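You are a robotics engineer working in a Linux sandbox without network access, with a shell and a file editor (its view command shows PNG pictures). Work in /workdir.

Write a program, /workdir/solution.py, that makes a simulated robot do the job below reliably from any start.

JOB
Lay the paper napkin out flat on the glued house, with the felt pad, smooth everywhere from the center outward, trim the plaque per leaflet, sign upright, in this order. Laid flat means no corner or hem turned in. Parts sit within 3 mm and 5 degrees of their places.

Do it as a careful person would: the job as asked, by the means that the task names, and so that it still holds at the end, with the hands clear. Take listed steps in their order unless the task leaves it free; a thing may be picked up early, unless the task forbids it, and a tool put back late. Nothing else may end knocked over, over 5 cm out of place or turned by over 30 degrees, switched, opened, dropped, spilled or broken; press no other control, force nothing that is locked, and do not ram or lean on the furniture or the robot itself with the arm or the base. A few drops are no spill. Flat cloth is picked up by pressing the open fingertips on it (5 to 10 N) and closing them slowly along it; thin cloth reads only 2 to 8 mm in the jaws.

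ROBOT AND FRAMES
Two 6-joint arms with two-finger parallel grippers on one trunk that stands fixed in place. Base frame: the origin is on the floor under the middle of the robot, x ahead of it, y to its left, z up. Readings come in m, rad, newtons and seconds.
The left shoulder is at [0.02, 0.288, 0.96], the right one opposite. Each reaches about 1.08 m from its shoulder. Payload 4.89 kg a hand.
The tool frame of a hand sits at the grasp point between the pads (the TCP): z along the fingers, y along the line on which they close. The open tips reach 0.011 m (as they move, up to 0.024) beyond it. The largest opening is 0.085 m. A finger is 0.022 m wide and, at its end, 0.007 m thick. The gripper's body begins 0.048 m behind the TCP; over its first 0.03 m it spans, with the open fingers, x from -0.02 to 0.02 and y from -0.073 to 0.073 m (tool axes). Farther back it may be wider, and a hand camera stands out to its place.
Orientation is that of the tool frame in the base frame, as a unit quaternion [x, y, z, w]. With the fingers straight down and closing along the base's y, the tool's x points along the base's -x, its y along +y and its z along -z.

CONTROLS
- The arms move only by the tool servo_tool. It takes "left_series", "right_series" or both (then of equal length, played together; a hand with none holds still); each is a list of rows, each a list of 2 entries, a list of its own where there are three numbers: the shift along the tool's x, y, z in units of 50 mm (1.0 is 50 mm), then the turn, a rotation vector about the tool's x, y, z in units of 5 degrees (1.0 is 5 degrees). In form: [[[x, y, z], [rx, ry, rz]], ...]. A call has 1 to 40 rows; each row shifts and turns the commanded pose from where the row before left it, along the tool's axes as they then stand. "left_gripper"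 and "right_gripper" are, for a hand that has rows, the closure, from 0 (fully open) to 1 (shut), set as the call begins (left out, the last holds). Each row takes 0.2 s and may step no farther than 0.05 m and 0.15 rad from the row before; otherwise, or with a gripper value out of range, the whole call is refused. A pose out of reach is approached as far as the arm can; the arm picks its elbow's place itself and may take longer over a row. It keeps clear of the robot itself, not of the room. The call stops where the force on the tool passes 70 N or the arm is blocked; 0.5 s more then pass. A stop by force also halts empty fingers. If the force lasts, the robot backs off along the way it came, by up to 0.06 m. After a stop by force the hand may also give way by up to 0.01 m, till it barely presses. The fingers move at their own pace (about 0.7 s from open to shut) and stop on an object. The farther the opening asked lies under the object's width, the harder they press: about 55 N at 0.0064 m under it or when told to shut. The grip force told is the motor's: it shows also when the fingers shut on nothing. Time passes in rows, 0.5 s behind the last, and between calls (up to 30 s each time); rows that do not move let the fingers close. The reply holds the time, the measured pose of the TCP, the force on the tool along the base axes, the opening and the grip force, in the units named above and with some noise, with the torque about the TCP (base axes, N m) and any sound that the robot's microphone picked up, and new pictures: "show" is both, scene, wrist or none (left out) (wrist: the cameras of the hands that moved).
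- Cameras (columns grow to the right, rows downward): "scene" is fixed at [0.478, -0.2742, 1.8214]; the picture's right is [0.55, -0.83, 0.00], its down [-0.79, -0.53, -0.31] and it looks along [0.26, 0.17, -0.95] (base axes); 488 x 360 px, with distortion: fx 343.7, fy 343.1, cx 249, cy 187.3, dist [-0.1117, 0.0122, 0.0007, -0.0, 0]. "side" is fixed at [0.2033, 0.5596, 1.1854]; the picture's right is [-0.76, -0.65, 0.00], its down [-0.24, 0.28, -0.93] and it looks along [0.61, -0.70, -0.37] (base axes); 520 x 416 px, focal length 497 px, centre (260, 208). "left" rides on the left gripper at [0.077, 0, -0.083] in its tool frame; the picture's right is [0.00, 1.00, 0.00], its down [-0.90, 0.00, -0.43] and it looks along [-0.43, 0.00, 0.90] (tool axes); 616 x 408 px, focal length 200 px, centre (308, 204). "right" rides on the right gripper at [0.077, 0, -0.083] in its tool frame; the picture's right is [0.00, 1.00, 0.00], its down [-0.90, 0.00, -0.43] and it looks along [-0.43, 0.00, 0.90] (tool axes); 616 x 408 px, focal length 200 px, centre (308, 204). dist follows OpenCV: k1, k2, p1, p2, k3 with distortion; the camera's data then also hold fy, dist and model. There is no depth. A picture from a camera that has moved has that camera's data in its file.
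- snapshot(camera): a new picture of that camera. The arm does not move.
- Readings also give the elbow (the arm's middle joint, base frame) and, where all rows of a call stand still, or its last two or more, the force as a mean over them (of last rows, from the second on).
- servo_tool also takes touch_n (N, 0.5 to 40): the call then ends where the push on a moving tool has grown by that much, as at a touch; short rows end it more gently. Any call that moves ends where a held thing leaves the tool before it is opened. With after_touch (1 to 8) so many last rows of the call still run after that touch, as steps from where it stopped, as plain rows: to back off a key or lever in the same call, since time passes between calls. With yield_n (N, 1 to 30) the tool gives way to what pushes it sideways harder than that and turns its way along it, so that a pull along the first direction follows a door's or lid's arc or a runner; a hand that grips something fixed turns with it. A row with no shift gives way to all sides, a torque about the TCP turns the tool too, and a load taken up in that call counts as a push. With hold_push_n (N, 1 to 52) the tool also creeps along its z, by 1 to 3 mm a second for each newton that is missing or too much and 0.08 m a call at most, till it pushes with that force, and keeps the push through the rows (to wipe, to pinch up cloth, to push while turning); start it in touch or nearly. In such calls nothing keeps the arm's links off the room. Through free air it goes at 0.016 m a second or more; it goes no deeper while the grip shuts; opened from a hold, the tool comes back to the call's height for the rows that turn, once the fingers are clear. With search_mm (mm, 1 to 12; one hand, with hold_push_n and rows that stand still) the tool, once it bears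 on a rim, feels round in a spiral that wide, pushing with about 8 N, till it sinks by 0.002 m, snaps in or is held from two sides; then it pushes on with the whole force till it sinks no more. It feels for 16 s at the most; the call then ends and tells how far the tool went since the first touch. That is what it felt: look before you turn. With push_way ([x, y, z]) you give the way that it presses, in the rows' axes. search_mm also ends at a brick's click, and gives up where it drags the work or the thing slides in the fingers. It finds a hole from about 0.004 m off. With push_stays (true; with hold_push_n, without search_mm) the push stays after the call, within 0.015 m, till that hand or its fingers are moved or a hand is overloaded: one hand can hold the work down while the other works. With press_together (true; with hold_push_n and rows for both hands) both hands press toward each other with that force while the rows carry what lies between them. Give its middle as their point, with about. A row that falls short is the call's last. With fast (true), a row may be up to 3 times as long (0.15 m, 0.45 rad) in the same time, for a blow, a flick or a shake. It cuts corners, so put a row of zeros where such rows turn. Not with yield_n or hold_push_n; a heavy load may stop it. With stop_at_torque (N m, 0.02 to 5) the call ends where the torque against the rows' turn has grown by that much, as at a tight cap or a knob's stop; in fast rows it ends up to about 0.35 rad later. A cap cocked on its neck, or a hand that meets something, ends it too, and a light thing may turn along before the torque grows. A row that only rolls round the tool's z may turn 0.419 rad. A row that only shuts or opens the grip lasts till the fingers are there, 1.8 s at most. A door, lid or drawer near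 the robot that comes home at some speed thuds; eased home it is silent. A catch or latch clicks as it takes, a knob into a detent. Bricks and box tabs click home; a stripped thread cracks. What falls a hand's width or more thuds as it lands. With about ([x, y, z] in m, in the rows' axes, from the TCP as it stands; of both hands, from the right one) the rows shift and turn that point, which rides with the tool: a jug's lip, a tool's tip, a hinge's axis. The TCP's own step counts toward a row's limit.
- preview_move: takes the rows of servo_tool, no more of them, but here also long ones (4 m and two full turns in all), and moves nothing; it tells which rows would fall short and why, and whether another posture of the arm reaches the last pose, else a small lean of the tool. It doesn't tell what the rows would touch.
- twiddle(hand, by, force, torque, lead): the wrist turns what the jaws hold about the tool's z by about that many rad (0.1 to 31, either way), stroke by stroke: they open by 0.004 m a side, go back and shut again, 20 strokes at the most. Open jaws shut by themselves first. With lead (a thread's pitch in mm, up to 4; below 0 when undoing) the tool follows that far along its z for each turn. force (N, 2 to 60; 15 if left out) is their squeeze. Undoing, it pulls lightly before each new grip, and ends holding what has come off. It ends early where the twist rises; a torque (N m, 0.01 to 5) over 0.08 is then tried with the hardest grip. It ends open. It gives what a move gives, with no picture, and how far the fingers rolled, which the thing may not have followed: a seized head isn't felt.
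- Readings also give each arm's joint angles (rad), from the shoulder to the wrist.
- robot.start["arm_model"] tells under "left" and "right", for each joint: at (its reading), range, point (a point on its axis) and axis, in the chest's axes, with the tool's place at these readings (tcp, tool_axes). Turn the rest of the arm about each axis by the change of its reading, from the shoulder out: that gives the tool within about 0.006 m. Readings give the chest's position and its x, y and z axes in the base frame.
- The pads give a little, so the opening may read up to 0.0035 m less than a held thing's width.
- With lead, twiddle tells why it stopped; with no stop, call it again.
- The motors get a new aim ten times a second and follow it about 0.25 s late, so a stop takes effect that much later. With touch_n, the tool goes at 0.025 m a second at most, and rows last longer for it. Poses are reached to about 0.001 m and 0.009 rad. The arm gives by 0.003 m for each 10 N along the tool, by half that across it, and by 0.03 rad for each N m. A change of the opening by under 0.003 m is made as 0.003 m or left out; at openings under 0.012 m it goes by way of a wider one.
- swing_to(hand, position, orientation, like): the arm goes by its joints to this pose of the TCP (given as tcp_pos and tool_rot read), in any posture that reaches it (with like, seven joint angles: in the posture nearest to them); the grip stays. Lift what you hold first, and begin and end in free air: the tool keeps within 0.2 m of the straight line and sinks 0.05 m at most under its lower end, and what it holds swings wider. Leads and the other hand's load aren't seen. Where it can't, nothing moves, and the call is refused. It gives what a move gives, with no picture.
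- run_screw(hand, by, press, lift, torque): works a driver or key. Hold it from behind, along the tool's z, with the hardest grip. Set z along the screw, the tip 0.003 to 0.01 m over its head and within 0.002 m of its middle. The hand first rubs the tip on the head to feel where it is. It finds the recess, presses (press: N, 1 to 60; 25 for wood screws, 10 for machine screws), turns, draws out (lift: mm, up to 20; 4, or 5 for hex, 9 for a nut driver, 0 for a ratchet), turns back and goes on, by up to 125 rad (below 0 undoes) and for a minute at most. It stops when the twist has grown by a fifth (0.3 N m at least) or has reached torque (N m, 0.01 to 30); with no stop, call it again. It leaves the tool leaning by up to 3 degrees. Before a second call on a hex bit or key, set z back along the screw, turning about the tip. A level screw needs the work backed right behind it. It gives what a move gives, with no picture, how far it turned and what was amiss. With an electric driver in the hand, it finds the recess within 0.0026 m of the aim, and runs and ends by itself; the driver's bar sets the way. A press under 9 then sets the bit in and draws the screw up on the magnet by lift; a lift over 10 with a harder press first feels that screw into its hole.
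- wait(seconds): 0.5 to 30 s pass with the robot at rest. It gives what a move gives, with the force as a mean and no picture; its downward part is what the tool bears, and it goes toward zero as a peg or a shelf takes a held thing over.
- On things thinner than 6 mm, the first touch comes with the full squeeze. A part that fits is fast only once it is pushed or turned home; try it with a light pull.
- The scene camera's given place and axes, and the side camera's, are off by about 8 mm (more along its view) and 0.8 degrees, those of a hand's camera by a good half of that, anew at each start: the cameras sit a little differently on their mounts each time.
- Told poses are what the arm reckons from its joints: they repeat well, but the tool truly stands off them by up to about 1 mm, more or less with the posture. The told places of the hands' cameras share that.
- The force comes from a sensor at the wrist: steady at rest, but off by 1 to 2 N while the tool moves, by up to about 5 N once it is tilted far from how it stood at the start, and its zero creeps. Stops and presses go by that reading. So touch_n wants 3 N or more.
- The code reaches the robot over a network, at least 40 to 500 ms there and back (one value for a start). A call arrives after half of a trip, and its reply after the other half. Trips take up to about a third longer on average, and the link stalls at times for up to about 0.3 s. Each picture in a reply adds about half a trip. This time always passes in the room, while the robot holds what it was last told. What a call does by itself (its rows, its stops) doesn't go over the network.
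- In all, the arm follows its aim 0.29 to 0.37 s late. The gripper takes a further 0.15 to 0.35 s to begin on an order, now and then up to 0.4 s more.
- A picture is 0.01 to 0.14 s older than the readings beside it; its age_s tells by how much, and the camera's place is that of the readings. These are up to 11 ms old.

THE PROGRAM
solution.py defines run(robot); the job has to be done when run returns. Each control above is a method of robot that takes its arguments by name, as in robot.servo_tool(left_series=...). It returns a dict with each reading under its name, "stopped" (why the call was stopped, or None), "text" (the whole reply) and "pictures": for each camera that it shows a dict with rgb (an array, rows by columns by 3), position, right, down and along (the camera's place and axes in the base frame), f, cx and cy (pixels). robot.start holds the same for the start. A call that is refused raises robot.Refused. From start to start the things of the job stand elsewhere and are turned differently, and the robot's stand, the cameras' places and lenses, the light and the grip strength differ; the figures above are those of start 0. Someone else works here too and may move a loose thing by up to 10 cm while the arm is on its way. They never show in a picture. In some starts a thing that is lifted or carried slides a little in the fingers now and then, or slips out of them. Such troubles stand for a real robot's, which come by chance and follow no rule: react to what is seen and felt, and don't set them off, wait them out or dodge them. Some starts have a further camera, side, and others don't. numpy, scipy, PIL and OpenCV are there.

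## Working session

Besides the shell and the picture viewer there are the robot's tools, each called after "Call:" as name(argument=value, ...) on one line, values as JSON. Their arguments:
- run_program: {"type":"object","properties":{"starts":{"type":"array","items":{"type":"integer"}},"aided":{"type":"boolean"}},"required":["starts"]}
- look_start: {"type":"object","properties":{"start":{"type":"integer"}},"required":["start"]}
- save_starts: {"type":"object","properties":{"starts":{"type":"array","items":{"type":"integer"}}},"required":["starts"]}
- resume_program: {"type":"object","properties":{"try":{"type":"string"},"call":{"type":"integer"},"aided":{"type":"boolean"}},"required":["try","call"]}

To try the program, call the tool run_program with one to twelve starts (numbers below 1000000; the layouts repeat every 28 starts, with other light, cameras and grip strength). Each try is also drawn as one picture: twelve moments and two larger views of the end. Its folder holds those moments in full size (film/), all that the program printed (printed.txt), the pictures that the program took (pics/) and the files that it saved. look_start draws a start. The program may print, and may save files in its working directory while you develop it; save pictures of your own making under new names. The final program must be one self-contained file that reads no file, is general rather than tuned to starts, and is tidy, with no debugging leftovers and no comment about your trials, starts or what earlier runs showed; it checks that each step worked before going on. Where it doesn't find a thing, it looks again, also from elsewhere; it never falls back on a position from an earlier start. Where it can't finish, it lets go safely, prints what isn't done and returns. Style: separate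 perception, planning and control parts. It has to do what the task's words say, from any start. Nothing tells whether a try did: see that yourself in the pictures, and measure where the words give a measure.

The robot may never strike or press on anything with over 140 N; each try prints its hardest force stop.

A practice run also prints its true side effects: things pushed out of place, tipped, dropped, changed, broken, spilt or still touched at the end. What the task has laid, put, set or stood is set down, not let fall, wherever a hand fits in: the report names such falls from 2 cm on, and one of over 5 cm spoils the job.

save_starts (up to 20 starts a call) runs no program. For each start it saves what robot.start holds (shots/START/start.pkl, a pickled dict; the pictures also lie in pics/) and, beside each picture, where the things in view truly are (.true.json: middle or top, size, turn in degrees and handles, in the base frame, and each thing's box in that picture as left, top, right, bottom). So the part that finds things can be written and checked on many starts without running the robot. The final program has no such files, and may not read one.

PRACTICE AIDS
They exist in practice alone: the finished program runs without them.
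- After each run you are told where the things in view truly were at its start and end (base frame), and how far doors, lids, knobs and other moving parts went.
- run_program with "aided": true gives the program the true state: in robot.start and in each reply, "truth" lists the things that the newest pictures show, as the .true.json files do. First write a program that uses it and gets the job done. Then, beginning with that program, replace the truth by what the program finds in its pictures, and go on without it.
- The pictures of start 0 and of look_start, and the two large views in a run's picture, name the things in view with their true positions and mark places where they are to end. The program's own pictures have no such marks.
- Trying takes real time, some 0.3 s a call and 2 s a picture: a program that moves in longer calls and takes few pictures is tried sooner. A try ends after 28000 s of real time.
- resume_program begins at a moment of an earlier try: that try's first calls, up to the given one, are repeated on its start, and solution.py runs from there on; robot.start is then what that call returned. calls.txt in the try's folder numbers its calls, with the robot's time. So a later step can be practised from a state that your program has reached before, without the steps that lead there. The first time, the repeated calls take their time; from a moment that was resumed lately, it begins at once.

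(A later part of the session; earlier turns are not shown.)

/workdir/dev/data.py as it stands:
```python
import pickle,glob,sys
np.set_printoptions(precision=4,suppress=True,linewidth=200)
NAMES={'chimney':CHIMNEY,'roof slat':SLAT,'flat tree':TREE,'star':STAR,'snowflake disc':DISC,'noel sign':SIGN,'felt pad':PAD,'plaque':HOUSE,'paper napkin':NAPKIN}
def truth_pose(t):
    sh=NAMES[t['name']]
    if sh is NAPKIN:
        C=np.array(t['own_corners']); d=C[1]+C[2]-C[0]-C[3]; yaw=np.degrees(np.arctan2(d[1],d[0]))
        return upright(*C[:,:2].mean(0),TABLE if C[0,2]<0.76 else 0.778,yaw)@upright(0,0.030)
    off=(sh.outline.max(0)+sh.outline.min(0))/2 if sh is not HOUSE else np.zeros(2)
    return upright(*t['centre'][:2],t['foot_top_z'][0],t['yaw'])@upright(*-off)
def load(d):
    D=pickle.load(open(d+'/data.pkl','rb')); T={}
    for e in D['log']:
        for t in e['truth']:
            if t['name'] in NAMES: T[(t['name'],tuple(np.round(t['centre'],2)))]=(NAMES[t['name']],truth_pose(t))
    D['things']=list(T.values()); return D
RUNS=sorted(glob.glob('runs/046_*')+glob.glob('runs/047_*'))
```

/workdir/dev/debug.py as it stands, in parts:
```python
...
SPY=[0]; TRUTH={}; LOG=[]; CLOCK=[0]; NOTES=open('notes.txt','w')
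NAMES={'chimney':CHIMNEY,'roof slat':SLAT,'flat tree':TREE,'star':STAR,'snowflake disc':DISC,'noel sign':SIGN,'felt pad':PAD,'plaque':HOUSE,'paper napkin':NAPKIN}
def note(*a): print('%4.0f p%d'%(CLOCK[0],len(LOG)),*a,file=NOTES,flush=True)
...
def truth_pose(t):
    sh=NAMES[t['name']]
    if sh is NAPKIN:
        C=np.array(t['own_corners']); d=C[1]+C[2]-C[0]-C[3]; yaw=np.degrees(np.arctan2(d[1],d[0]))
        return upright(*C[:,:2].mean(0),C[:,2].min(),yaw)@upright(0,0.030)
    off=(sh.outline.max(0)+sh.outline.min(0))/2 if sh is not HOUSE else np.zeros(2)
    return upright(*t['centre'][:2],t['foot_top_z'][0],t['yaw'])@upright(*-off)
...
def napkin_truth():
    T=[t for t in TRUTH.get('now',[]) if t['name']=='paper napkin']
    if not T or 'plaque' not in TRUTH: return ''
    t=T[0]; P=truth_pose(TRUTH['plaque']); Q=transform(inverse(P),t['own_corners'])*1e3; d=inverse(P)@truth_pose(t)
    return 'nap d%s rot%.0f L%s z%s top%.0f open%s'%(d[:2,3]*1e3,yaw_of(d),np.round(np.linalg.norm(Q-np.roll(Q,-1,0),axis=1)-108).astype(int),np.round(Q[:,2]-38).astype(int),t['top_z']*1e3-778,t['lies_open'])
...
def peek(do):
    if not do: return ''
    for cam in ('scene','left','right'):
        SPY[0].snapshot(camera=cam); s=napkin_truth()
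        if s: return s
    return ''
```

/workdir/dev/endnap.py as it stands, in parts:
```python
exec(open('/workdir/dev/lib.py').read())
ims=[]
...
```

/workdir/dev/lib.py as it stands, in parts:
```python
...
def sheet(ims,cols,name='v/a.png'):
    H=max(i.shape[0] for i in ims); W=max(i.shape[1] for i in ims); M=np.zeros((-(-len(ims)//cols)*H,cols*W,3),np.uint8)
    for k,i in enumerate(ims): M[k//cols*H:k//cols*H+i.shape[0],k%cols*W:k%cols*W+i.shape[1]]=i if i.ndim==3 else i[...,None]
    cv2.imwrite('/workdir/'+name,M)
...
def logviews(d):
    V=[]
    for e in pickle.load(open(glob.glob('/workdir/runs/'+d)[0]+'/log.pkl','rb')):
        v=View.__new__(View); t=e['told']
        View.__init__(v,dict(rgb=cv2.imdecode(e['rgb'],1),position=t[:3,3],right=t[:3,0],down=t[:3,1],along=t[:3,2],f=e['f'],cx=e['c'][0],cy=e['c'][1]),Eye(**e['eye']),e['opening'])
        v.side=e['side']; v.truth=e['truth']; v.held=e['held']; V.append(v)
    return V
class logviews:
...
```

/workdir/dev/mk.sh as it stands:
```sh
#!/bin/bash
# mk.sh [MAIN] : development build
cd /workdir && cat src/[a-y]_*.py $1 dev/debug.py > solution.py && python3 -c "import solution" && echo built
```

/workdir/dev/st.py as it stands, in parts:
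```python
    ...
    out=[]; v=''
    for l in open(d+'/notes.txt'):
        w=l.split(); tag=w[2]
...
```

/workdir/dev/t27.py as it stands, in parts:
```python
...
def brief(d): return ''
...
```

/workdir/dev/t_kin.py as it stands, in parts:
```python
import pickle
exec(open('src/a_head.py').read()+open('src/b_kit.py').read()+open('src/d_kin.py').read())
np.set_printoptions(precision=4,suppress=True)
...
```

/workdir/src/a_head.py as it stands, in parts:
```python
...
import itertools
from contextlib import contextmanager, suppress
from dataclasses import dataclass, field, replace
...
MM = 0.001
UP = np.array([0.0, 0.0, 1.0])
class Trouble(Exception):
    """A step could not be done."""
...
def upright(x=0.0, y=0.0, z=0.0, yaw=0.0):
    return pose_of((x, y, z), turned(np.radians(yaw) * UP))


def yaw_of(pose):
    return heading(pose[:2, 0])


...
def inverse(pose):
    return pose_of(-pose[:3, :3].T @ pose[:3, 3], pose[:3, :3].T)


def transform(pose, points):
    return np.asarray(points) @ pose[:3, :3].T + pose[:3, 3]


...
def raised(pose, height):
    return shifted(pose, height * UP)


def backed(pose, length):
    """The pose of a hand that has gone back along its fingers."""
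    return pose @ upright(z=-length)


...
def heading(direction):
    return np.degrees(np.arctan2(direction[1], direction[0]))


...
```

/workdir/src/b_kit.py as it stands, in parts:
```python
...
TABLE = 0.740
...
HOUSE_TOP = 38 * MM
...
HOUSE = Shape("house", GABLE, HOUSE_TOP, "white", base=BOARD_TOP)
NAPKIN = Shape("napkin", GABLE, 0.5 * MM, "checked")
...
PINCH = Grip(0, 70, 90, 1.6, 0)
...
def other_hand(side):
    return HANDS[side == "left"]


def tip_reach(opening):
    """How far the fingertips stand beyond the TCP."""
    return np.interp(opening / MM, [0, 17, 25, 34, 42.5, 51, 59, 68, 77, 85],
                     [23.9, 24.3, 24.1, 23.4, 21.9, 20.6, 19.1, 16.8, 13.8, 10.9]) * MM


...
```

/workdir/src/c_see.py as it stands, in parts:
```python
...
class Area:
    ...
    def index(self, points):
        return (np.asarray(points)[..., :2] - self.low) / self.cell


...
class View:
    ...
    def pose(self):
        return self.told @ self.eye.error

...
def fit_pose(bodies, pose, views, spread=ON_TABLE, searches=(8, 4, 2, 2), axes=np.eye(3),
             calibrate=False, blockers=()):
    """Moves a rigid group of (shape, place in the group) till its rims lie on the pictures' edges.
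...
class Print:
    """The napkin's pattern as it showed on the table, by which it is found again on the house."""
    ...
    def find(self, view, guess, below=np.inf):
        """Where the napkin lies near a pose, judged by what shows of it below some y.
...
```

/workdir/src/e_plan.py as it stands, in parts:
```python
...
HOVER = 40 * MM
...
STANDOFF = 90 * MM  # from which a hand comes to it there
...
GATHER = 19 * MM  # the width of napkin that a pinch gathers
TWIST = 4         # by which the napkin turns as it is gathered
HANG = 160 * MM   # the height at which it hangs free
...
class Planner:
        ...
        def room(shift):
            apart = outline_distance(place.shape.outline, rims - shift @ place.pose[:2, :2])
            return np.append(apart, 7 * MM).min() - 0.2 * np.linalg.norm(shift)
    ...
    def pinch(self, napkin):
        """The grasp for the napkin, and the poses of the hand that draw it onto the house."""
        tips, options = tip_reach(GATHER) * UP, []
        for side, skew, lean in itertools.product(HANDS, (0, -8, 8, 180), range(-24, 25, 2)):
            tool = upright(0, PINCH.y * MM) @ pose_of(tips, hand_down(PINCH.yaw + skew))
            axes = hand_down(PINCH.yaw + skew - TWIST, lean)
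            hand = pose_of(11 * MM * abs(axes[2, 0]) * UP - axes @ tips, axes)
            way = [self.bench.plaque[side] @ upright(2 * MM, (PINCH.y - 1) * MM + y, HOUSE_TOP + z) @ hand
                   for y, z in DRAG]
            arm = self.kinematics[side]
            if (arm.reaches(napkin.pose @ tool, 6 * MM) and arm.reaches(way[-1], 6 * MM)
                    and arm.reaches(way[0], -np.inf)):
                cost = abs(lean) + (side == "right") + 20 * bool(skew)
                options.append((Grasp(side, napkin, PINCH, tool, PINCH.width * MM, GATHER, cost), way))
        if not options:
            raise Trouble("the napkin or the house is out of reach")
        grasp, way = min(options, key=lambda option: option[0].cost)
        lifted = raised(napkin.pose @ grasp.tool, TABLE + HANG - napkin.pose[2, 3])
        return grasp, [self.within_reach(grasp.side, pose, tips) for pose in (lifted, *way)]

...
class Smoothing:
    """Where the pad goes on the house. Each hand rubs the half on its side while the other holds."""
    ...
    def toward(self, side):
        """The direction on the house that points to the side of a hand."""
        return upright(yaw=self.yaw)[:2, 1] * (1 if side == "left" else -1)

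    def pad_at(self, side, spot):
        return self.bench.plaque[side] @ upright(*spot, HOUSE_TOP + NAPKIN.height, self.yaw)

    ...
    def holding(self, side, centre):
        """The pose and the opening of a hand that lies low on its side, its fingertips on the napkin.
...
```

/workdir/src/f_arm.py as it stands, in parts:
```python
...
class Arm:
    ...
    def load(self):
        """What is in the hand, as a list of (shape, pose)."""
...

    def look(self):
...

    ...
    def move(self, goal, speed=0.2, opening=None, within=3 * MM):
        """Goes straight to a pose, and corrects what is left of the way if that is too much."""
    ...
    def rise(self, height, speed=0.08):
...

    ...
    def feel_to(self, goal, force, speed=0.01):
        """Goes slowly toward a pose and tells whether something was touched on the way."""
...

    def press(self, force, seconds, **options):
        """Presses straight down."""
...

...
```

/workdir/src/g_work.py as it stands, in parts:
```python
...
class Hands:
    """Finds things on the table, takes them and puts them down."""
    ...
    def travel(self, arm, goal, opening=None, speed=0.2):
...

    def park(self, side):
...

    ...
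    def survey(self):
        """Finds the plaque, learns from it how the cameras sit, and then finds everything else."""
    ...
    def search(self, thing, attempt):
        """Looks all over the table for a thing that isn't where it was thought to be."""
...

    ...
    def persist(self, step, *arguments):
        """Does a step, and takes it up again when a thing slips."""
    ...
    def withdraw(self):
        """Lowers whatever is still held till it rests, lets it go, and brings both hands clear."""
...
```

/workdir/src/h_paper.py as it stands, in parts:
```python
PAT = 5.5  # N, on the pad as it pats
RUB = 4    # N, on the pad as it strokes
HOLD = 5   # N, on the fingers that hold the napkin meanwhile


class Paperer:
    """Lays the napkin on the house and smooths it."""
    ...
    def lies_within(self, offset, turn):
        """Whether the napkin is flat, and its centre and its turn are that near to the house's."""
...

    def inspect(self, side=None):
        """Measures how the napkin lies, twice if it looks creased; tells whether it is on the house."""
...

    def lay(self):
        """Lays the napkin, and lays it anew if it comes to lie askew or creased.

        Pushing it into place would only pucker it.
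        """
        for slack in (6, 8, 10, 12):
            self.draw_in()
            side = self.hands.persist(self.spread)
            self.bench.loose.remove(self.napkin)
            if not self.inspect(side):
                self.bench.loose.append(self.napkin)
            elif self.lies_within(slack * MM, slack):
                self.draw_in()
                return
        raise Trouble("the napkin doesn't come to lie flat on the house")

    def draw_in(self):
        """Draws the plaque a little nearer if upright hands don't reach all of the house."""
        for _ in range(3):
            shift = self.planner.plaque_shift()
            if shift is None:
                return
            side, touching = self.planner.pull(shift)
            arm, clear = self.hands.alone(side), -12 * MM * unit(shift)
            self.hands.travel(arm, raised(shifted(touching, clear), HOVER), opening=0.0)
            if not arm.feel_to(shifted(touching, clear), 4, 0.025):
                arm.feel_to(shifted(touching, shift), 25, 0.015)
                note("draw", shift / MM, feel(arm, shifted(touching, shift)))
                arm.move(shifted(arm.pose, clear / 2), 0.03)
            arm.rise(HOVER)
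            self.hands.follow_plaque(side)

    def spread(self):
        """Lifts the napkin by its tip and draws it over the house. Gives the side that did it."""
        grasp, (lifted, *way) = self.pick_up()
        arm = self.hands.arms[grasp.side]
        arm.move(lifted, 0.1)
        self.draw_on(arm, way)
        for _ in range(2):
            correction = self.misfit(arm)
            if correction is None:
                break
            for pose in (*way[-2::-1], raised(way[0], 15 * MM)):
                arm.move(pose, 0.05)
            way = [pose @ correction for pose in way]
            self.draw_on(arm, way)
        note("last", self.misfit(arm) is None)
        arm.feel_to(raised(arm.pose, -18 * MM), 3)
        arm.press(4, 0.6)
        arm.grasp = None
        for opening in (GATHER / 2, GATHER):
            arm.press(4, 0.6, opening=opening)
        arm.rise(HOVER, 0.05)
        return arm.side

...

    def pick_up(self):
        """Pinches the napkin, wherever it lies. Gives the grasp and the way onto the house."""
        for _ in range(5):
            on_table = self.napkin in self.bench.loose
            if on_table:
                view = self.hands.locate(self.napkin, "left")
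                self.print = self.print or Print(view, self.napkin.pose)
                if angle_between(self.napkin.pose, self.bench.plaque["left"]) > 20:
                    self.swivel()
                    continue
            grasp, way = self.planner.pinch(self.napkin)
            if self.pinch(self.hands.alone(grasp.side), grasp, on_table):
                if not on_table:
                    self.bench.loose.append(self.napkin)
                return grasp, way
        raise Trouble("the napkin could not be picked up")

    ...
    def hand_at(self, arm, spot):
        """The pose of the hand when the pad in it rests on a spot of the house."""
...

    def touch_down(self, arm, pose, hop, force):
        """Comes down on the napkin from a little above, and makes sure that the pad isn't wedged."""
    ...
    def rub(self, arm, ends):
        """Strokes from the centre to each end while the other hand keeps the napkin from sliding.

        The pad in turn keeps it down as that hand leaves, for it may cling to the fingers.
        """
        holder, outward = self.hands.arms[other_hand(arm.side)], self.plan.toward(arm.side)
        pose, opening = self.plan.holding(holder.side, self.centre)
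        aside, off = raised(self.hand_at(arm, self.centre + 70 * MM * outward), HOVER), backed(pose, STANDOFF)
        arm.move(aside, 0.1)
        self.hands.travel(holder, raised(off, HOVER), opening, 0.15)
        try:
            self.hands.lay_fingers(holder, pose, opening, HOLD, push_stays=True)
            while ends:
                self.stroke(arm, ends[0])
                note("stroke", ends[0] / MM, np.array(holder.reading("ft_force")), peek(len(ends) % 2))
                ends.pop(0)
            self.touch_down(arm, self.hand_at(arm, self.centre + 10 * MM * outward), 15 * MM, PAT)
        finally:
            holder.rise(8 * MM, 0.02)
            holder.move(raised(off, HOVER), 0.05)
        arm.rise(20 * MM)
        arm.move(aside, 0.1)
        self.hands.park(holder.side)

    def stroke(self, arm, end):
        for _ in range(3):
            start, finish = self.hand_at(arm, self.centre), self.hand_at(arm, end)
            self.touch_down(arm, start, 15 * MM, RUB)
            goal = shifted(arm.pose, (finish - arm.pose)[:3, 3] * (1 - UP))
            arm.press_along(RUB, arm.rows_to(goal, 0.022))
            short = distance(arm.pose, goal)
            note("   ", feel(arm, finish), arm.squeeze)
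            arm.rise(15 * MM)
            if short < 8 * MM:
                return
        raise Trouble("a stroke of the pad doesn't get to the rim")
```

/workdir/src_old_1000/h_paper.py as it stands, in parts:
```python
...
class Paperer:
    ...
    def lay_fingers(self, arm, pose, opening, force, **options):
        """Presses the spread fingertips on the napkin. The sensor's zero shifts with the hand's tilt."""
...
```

```bash
cd /workdir; cat > dev/t30.py <<'E'
exec(open('/workdir/dev/lib.py').read())
import re
note=lambda *a:0
exec(re.search(r'def truth_pose.*?(?=def truth_error)',open('/workdir/dev/debug.py').read(),re.S)[0].replace('NAMES[','NM[')); NM={'plaque':HOUSE,'paper napkin':NAPKIN}
R=[]; ims=[]
for d in sorted(glob.glob('/workdir/runs/08[45]*')):
    n=d.split('/')[-1]; V=logviews(n); L=open(d+'/notes.txt').read().split('\n')
    held=[int(l.split()[1][1:])-1 for l in L if ' HELD ' in l][:2]
    first=[int(l.split()[1][1:])-1 for l in L if ' there paper' in l][0]-1
    # the first overhead view of the napkin
    k=next(i for i in range(16,first+1) if any(t['name']=='paper napkin' for t in V[i].truth) and np.linalg.norm(V[i].told[:2,3]-np.array([t for t in V[i].truth if t['name']=='paper napkin'][0]['centre'][:2]))<0.08)
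    v=V[k]; T=truth_pose([t for t in v.truth if t['name']=='paper napkin'][0]); T[2,3]=TABLE
    T=fit_pose([(NAPKIN,np.eye(4))],T,[v],searches=(4,2,2)).pose
    P=Print(v,T); row=[]
    for h in held[-1:]:
        v=V[h]; top=raised(truth_pose([t for t in v.truth if t['name']=='plaque'][0]),HOUSE_TOP)
        C=transform(inverse(top),[t for t in v.truth if t['name']=='paper napkin'][0]['own_corners'])
        b=upright(*(C[0]+C[1])[:2]/2,0,heading(C[1]-C[0]))@upright(0,.084)
        for below in (30,10,-10,-30):
            f=P.find(v,top,below*MM); e=inverse(b)@inverse(top)@f.pose@upright(0,-.012)
            row+=[f.support*10,e[0,3]*1e3,e[1,3]*1e3+12,yaw_of(e)]
        if len(ims)<4: ims.append(v.rgb[...,::-1].astype(np.uint8))
    print(n[2:],np.round(row,1)); R.append(row)
R=np.array([r for r in R if r[0]>0]); print(R.mean(0).round(1)); print(R.std(0).round(1)); sheet(ims,2)
E
python3 dev/t30.py 2>&1 | tail -30
```

```text
Traceback (most recent call last):
  File "/workdir/dev/t30.py", line 9, in <module>
    first=[int(l.split()[1][1:])-1 for l in L if ' there paper' in l][0]-1
          ~~~~~~~~~~~~~~~~~~~~~~~~~~~~~~~~~~~~~~~~~~~~~~~~~~~~~~~~~~~^^^
IndexError: list index out of range
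```

```bash
cd /workdir; sed -i "s/' there paper'/' there napkin'/" dev/t30.py; python3 dev/t30.py 2>&1 | tail -30
```

```text
4_start141 [  5.4   2.4  -0.5  -1.4   4.8   2.3  -0.9  -0.4   7.2  16.7 -29.4 -10.4   0.    1.4  -2.9  -2.9]
4_start142 [ 7.2  1.8 -0.8 -2.5  7.3  0.9  0.2 -2.2  7.5 -0.8  4.   1.5  0.   1.7 -2.5 -2.7]
4_start145 [ 5.5  1.9 -0.5 -3.3  4.9  1.1 -0.2 -2.3  3.5  1.   4.9 -2.6  5.9 -8.  29.8 19.4]
4_start146 [ 7.4  0.7 -0.9 -1.3  7.9 -0.1 -0.9 -0.   7.6 -0.4 -0.9 -0.   7.5 -2.   0.4  2.7]
4_start147 [ 6.4  3.3 -0.4 -2.4  6.5  2.3  1.  -2.4  6.7 -0.8  5.1  4.1  0.   1.6 -1.  -2.1]
4_start149 [  4.6   2.6  -1.   -1.2   5.   -1.1 -25.1 -11.2   6.9   3.5 -27.3 -10.2   0.    2.2  -2.   -0.2]
4_start150 [  5.4   2.3   0.6  -2.7   4.5   2.2   0.3  -2.7   6.3   3.6 -32.5 -13.4   0.    2.   -1.4  -3.4]
4_start161 [ 0.  -9.4 -0.6 -7.1  0.  -9.4 -0.6 -7.1  0.  -9.4 -0.6 -7.1  0.  -9.4 -0.6 -7.1]
4_start175 [ 5.8  2.8 -1.4 -2.6  6.1  2.4  0.6 -3.4  6.  -0.6  4.8  4.4  0.   1.7 -0.  -2.1]
4_start178 [ 5.9  2.7  1.1 -2.9  5.2  2.5  1.1 -2.1  4.5  2.4  3.4 -3.1  0.   1.5 -0.9 -1.9]
5_start112 [  5.6   0.3  -0.5  -4.    5.6  -0.5  -2.8  -5.    6.1  -4.1 -27.7   1.5   0.    0.2  -0.5  -2.5]
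5_start113 [ 5.4  1.4 -1.5 -2.3  4.9  0.5 -1.5 -1.5  3.2  0.6  3.2 -5.5  6.6 -9.5 29.9 21.2]
5_start115 [  5.6   3.1  -2.4  -3.2   5.1   2.4  -2.1  -3.2   6.3  38.6 -38.4 -15.7   0.    5.6  -3.2  -2.2]
5_start116 [  5.2   3.7   0.   -1.7   4.6  17.1 -27.6  -9.    7.1  18.4 -28.8 -10.    0.    1.1  -2.5  -0.5]
5_start117 [ 5.6  3.5  0.8 -3.9  4.9  2.4  0.2 -2.7  4.   1.5  4.6 -5.2  0.   0.3 -2.  -0.9]
5_start118 [ 5.6  2.3 -1.8 -2.   5.2  1.8 -1.8 -1.3  4.2  0.6  1.5 -1.3  0.   2.5 -0.5 -1.5]
5_start120 [  5.6   1.3  -0.7  -2.4   4.8   0.7  -0.6  -1.9   6.6  15.3 -33.2 -12.1   0.   -0.4  -2.9  -2.1]
5_start123 [ 5.7 -0.2 -1.2 -4.3  5.5 -1.  -3.2 -5.8  5.2 -0.6  1.8 -7.1  0.  -0.5 -3.2 -3.8]
5_start140 [ 5.4 -0.6 -0.  -6.2  5.3 -1.2 -2.  -6.7  4.7 -0.9  2.7 -7.7  0.   0.5 -1.5 -3.5]
5_start141 [  5.    2.5  -0.8  -2.4   4.7  17.4 -27.2  -7.4   7.2   6.6 -26.5  -9.1   0.    2.4  -1.8  -2.9]
5_start145 [ 5.6  1.6 -0.3 -3.2  5.   1.  -0.3 -3.   3.6  0.3  4.5 -5.2  6.3 -8.3 30.9 20. ]
5_start146 [  5.6   4.7  -3.2  -3.3   5.3   4.5  -2.5  -3.1   3.5   5.2   1.8  -6.6   6.5  20.6  38.3 -27.3]
[ 5.7  2.1 -0.7 -2.8  5.4  2.8 -4.5 -3.7  5.6  5.  -9.6 -5.4  1.6  0.8  4.8  0. ]
[ 0.6  1.3  1.   1.1  0.8  4.9  9.1  2.8  1.5  9.6 16.6  5.6  2.8  5.8 13.4  9.9]
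```

View /workdir/v/a.png

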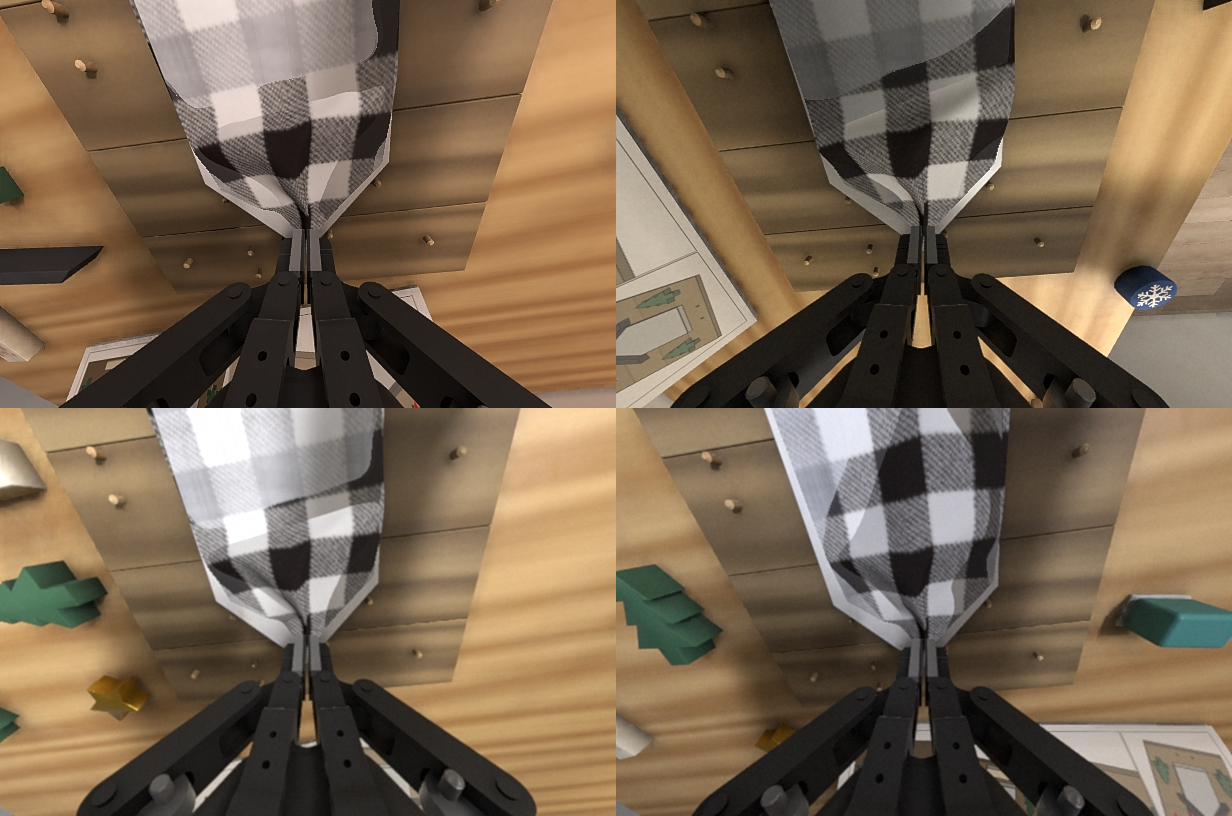

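```bash
cd /workdir; cat dev/t25.py; sed -n 1,60p src/d_kin.py; python3 - <<E
import json,glob
for s in range(28):
    for f in glob.glob('shots/%d/**/*.true.json'%s,recursive=True):
        d=json.load(open(f)); d=d if isinstance(d,list) else d.get('things',d)
        t=[t for t in d if t['name']=='plaque']
        if t: print(s,t[0]['centre'][:2],t[0]['yaw'],end='; '); break
E
```

```text
exec(open("dev/t23.py").read().rsplit("if __name__",1)[0])
import multiprocessing as mp
def one(k):
    rng=np.random.default_rng(k); out=[]
    B,T=real_bench(k); pl=Planner(B,K)
    for _ in range(3):
        s=pl.plaque_shift()
        if s is None: break
        B.move_plaque('left',shifted(B.plaque['left'],s))
    for p in PLACES:
        aims=aims_at(p.shape,B.plaque['left']@p.pose)
        (c,g),th=min(((pl.transfer(th,aims),th) for th in B.things(p.shape)),key=lambda o:o[0][0]); s=''
        if c>3.5:
            c2,g2=pl.transfer(th,pl.stopovers(th,aims),limit=c-2.5)
            if g2:
                a=pl.best_aim(g2,pl.stopovers(th,aims))[1]; th.pose=a.pose; c,g=pl.transfer(th,aims); s='v'
        if not g: out.append('NONE'+p.shape.name)
        else:
            a=pl.best_aim(g,aims)[1]; h=raised(a.pose@g.tool,HOVER); pr=pl.pressing(g.side,p,h)
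            out.append('%s%s%s%+d%s/%.0f%s'%(p.shape.name[:2],s,g.side[0].upper(),round(np.degrees(np.arcsin(-g.tool[2,0]))),'' if p.shape not in(TREE,STAR) else '(%d)'%g.grip.y,c,'' if angle_between(pr,h)<1 else '^%d'%angle_between(pr,h)))
        B.loose.remove(th); B.fitted.append(p)
    return '%d '%k+' '.join(out)
def two(a):
    sh,ri=PLACES[a[0]].shape,a[1]; out=''
    for k in range(0,28,3):
        rng=np.random.default_rng(k); B,pl,th,place,z=scatter(k,rng,sh); th.pose=upright(*th.pose[:2,3],z,rng.uniform(-180,180))@sh.rests[ri]
        L=pl.liftings(th); h=pl.handover(th,L); out+='+' if h else '-' if L else 'x'
    return sh.name,ri,out
with mp.Pool(2) as P:
    print('\n'.join(P.map(one,range(28))))
    print(P.map(two,[(0,-1),(1,-1),(3,1),(3,-1),(5,-1),(6,-1),(7,-1),(7,1)]))

# ======================================================================================
# Planning
# ======================================================================================

class Kinematics:
    """One arm in closed form: a waist, two long links in a plane, and a three-joint wrist."""

    def __init__(self, model, chest):
        points = np.array(model["point"]) + chest
        axes = np.array(model["axis"])
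        tool = pose_of(np.array(model["tcp"]) + chest, np.array(model["tool_axes"]).T)
        self.shoulder = np.array([*points[0, :2], points[1, 2]])
        self.links = [np.linalg.norm(np.cross(points[j] - points[i], axes[1]))
                      for i, j in ((1, 3), (3, 4))]
        self.sideways = (points[6] - self.shoulder) @ axes[1]
        self.wrist_link = abs((points[6] - points[5]) @ axes[5])
        self.tool_length = (tool[:3, 3] - points[5]) @ tool[:3, 2]
        self.roll_limit = np.degrees(model["range"][6][1])

    def _wrist(self, position, pointing):
        """The wrist's centre, the axis of the long links' joints, and the axis between them."""
        centre = position - self.tool_length * pointing
        x, y = centre[:2] - self.shoulder[:2]
        waist = np.arctan2(y, x) - np.arcsin(np.clip(self.sideways / np.hypot(x, y), -1, 1))
        hinge = np.array([-np.sin(waist), np.cos(waist), 0.0])
        return centre, hinge, unit(np.cross(pointing, hinge))

    def joints(self, pose):
        """The centres of the three wrist joints, from the tool inward."""
        centre, hinge, ahead = self._wrist(pose[:3, 3], pose[:3, 2])
        middle = centre - self.wrist_link * ahead
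        return np.array([centre, middle, middle - self.sideways * hinge])

    def spare_reach(self, pose):
        return sum(self.links) - np.linalg.norm(self.joints(pose)[2] - self.shoulder)

    def roll(self, pose):
        """The last joint's angle from the middle of its range."""
        ahead = self._wrist(pose[:3, 3], pose[:3, 2])[2]
        return np.degrees(np.arctan2(ahead @ pose[:3, 1], -ahead @ pose[:3, 0]))

    def reaches(self, pose, spare=12 * MM):
        return self.spare_reach(pose) > spare and abs(self.roll(pose)) < self.roll_limit - 5

    def between(self, start, end, share):
        """A pose on the straight way from start to end that keeps the last joint in its range."""
        position = start[:3, 3] + share * (end[:3, 3] - start[:3, 3])
        pointing = unit(start[:3, 2] + share * (end[:3, 2] - start[:3, 2]))
        roll = self.roll(start) + share * (self.roll(end) - self.roll(start))
        ahead = self._wrist(position, pointing)[2]
        x = -turned(np.radians(roll) * pointing) @ ahead
        return pose_of(position, np.column_stack([x, np.cross(pointing, x), pointing]))

0 [0.821, -0.078] -92.0; 1 [0.805, -0.002] -95.0; 2 [0.861, 0.017] 2.0; 3 [0.777, 0.014] -89.0; 4 [0.809, -0.002] -91.0; 5 [0.765, 0.012] -92.0; 6 [0.792, 0.02] -91.0; 7 [0.832, -0.108] 2.0; 8 [0.787, 0.0] -90.0; 9 [0.853, -0.001] 176.0; 10 [0.829, -0.006] 86.0; 11 [0.793, -0.044] -89.0; 12 [0.796, 0.005] -94.0; 13 [0.782, 0.014] -86.0; 14 [0.842, -0.03] -88.0; 15 [0.856, -0.041] -90.0; 16 [0.792, 0.024] -90.0; 17 [0.768, -0.032] -86.0; 18 [0.786, 0.001] -92.0; 19 [0.82, 0.004] -89.0; 20 [0.817, 0.014] -90.0; 21 [0.799, 0.011] 85.0; 22 [0.78, 0.007] -90.0; 23 [0.8, -0.003] -85.0; 24 [0.785, -0.036] -85.0; 25 [0.853, -0.041] -90.0; 26 [0.824, -0.006] -88.0; 27 [0.798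, -0.004] -95.0; 
```

```bash
cd /workdir; cp -r src src_old_1320; cat dev/ed.py; python3 - <<'E'
exec(open('dev/ed.py').read())
import re
s=open('src/h_paper.py').read()
a=s.index('    def lay(self):'); b=s.index('    def draw_in(self):')
s=s[:a]+'''    def lay(self):
        """Lays the napkin, and lays it anew if it comes to lie creased or far askew.

        Pushing it into place would only pucker it, and each new pinch leaves a crease.
        """
        for slack in (10, 12, 14):
            self.draw_in()
            side = self.hands.persist(self.spread)
            self.bench.loose.remove(self.napkin)
            if not self.inspect(side):
                self.bench.loose.append(self.napkin)
            elif self.lies_within(slack * MM, slack):
                self.draw_in()
                return
        raise Trouble("the napkin doesn't come to lie flat on the house")

'''+s[b:]
a=s.index('        note("last", self.misfit'); b=s.index('    def pick_up(self):')
s=s[:a]+'''        self.release(arm)
        return arm.side

    def draw_on(self, arm, way):
        for pose, speed in zip(way[:-1], (0.1, 0.05, 0.05)):
            arm.move(pose, speed)
        arm.move(way[-1], 0.05, within=0.7 * MM)

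    def misfit(self, arm):
        """By what the hand that still holds the napkin should have been shifted and turned, or None."""
        top = raised(self.bench.plaque[arm.side], HOUSE_TOP)
        fit = self.print.find(arm.look(), top @ PUCKERED, below=30 * MM)
        self.lies, self.flat = inverse(top) @ fit.pose @ inverse(PUCKERED), True
        note("HELD", "%.2f" % fit.support, brief(self.lies), napkin_truth())
        if fit.support < 0.45 or self.lies_within(2.5 * MM, 2.5) or not self.lies_within(20 * MM, 20):
            return None
        return inverse(arm.pose) @ top @ PUCKERED @ inverse(fit.pose) @ arm.pose

    def release(self, arm):
        """Opens the pinch on the house. The other hand keeps the napkin from turning, if it has room."""
        holder = other_hand(arm.side)
        with nullcontext() if self.plan.beyond_ridge(holder) else self.pinned(holder, self.plan.CENTRE):
            arm.feel_to(raised(arm.pose, -18 * MM), 3)
            arm.press(4, 0.6)
            arm.grasp = None
            for opening in (GATHER / 2, GATHER):
                arm.press(4, 0.6, opening=opening)
        arm.rise(HOVER, 0.05)

    @contextmanager
    def pinned(self, side, centre):
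        """The fingertips of a hand hold the napkin down meanwhile."""
        holder = self.hands.arms[side]
        pose, opening = self.plan.holding(side, centre)
        off = raised(backed(pose, STANDOFF), HOVER)
        self.hands.travel(holder, off, opening, 0.15)
        try:
            self.hands.lay_fingers(holder, pose, opening, HOLD, push_stays=True)
            yield
        finally:
            holder.rise(8 * MM, 0.02)
            holder.move(off, 0.05)

'''+s[b:]
a=s.index('        holder, outward = self.hands.arms[other_hand(arm.side)]'); b=s.index('    def stroke(self')
s=s[:a]+'''        holder, outward = other_hand(arm.side), self.plan.toward(arm.side)
        aside = raised(self.hand_at(arm, self.centre + 70 * MM * outward), HOVER)
        arm.move(aside, 0.1)
        with self.pinned(holder, self.centre):
            while ends:
                self.stroke(arm, ends[0])
                note("stroke", ends[0] / MM, peek(len(ends) % 2))
                ends.pop(0)
            self.touch_down(arm, self.hand_at(arm, self.centre + 10 * MM * outward), 15 * MM, PAT)
        arm.rise(20 * MM)
        arm.move(aside, 0.1)
        self.hands.park(holder)

'''+s[b:]
s=s.replace('''HOLD = 5   # N, on the fingers that hold the napkin meanwhile
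''','''HOLD = 5   # N, on the fingers that hold the napkin meanwhile
PUCKERED = upright(3.5 * MM, 0.5 * MM, 0, -3)  # how its pattern seems shifted while its tip is gathered
''')
open('src/h_paper.py','w').write(s)
s=open('src/e_plan.py').read()
s=s.replace("TWIST = 4         #","TWIST = 9.5       #").replace("upright(2 * MM, (PINCH.y - 1) * MM + y, HOUSE_TOP + z) @ hand","upright(4.5 * MM, (PINCH.y - 2) * MM + y, HOUSE_TOP + z) @ hand")
s=s.replace('''        tips, options = tip_reach(GATHER) * UP, []
''','''        tips, options, plan = tip_reach(GATHER) * UP, [], Smoothing(self.bench, self.kinematics)
''').replace('''cost = abs(lean) + (side == "right") + 20 * bool(skew)''','''cost = abs(lean) + (side == "right") + 20 * bool(skew) + 30 * plan.beyond_ridge(other_hand(side))''')
s=s.replace('''    def pad_at(self, side, spot):''','''    def beyond_ridge(self, side):
        """Whether the ridge of the house points to the side of a hand."""
        return self.toward(side)[1] > 0.5

    def pad_at(self, side, spot):''')
open('src/e_plan.py','w').write(s)
s=open('src/a_head.py').read().replace("import contextmanager, suppress","import contextmanager, nullcontext, suppress"); open('src/a_head.py','w').write(s)
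E
cat > dev/x_4.py <<'E'
def run(robot):
    H=Hands(robot); H.survey()
    try:
        P=Paperer(H); P.lay(); note('DONE')
    except Trouble as e: note('TROUBLE',e); print(e)
    H.withdraw()
E
dev/mk.sh dev/x_4.py
```

```text
def sub(f,a,b,n=1):
    f='/workdir/src/'+f; s=open(f).read(); assert s.count(a)>=1,(f,a); open(f,'w').write(s.replace(a,b) if n==0 else s.replace(a,b,n))
def cut(f,a,b,new=''):
    f='/workdir/src/'+f; s=open(f).read(); i=s.index(a); j=s.index(b,i+1) if b else len(s); open(f,'w').write(s[:i]+new+s[j:])
built
```

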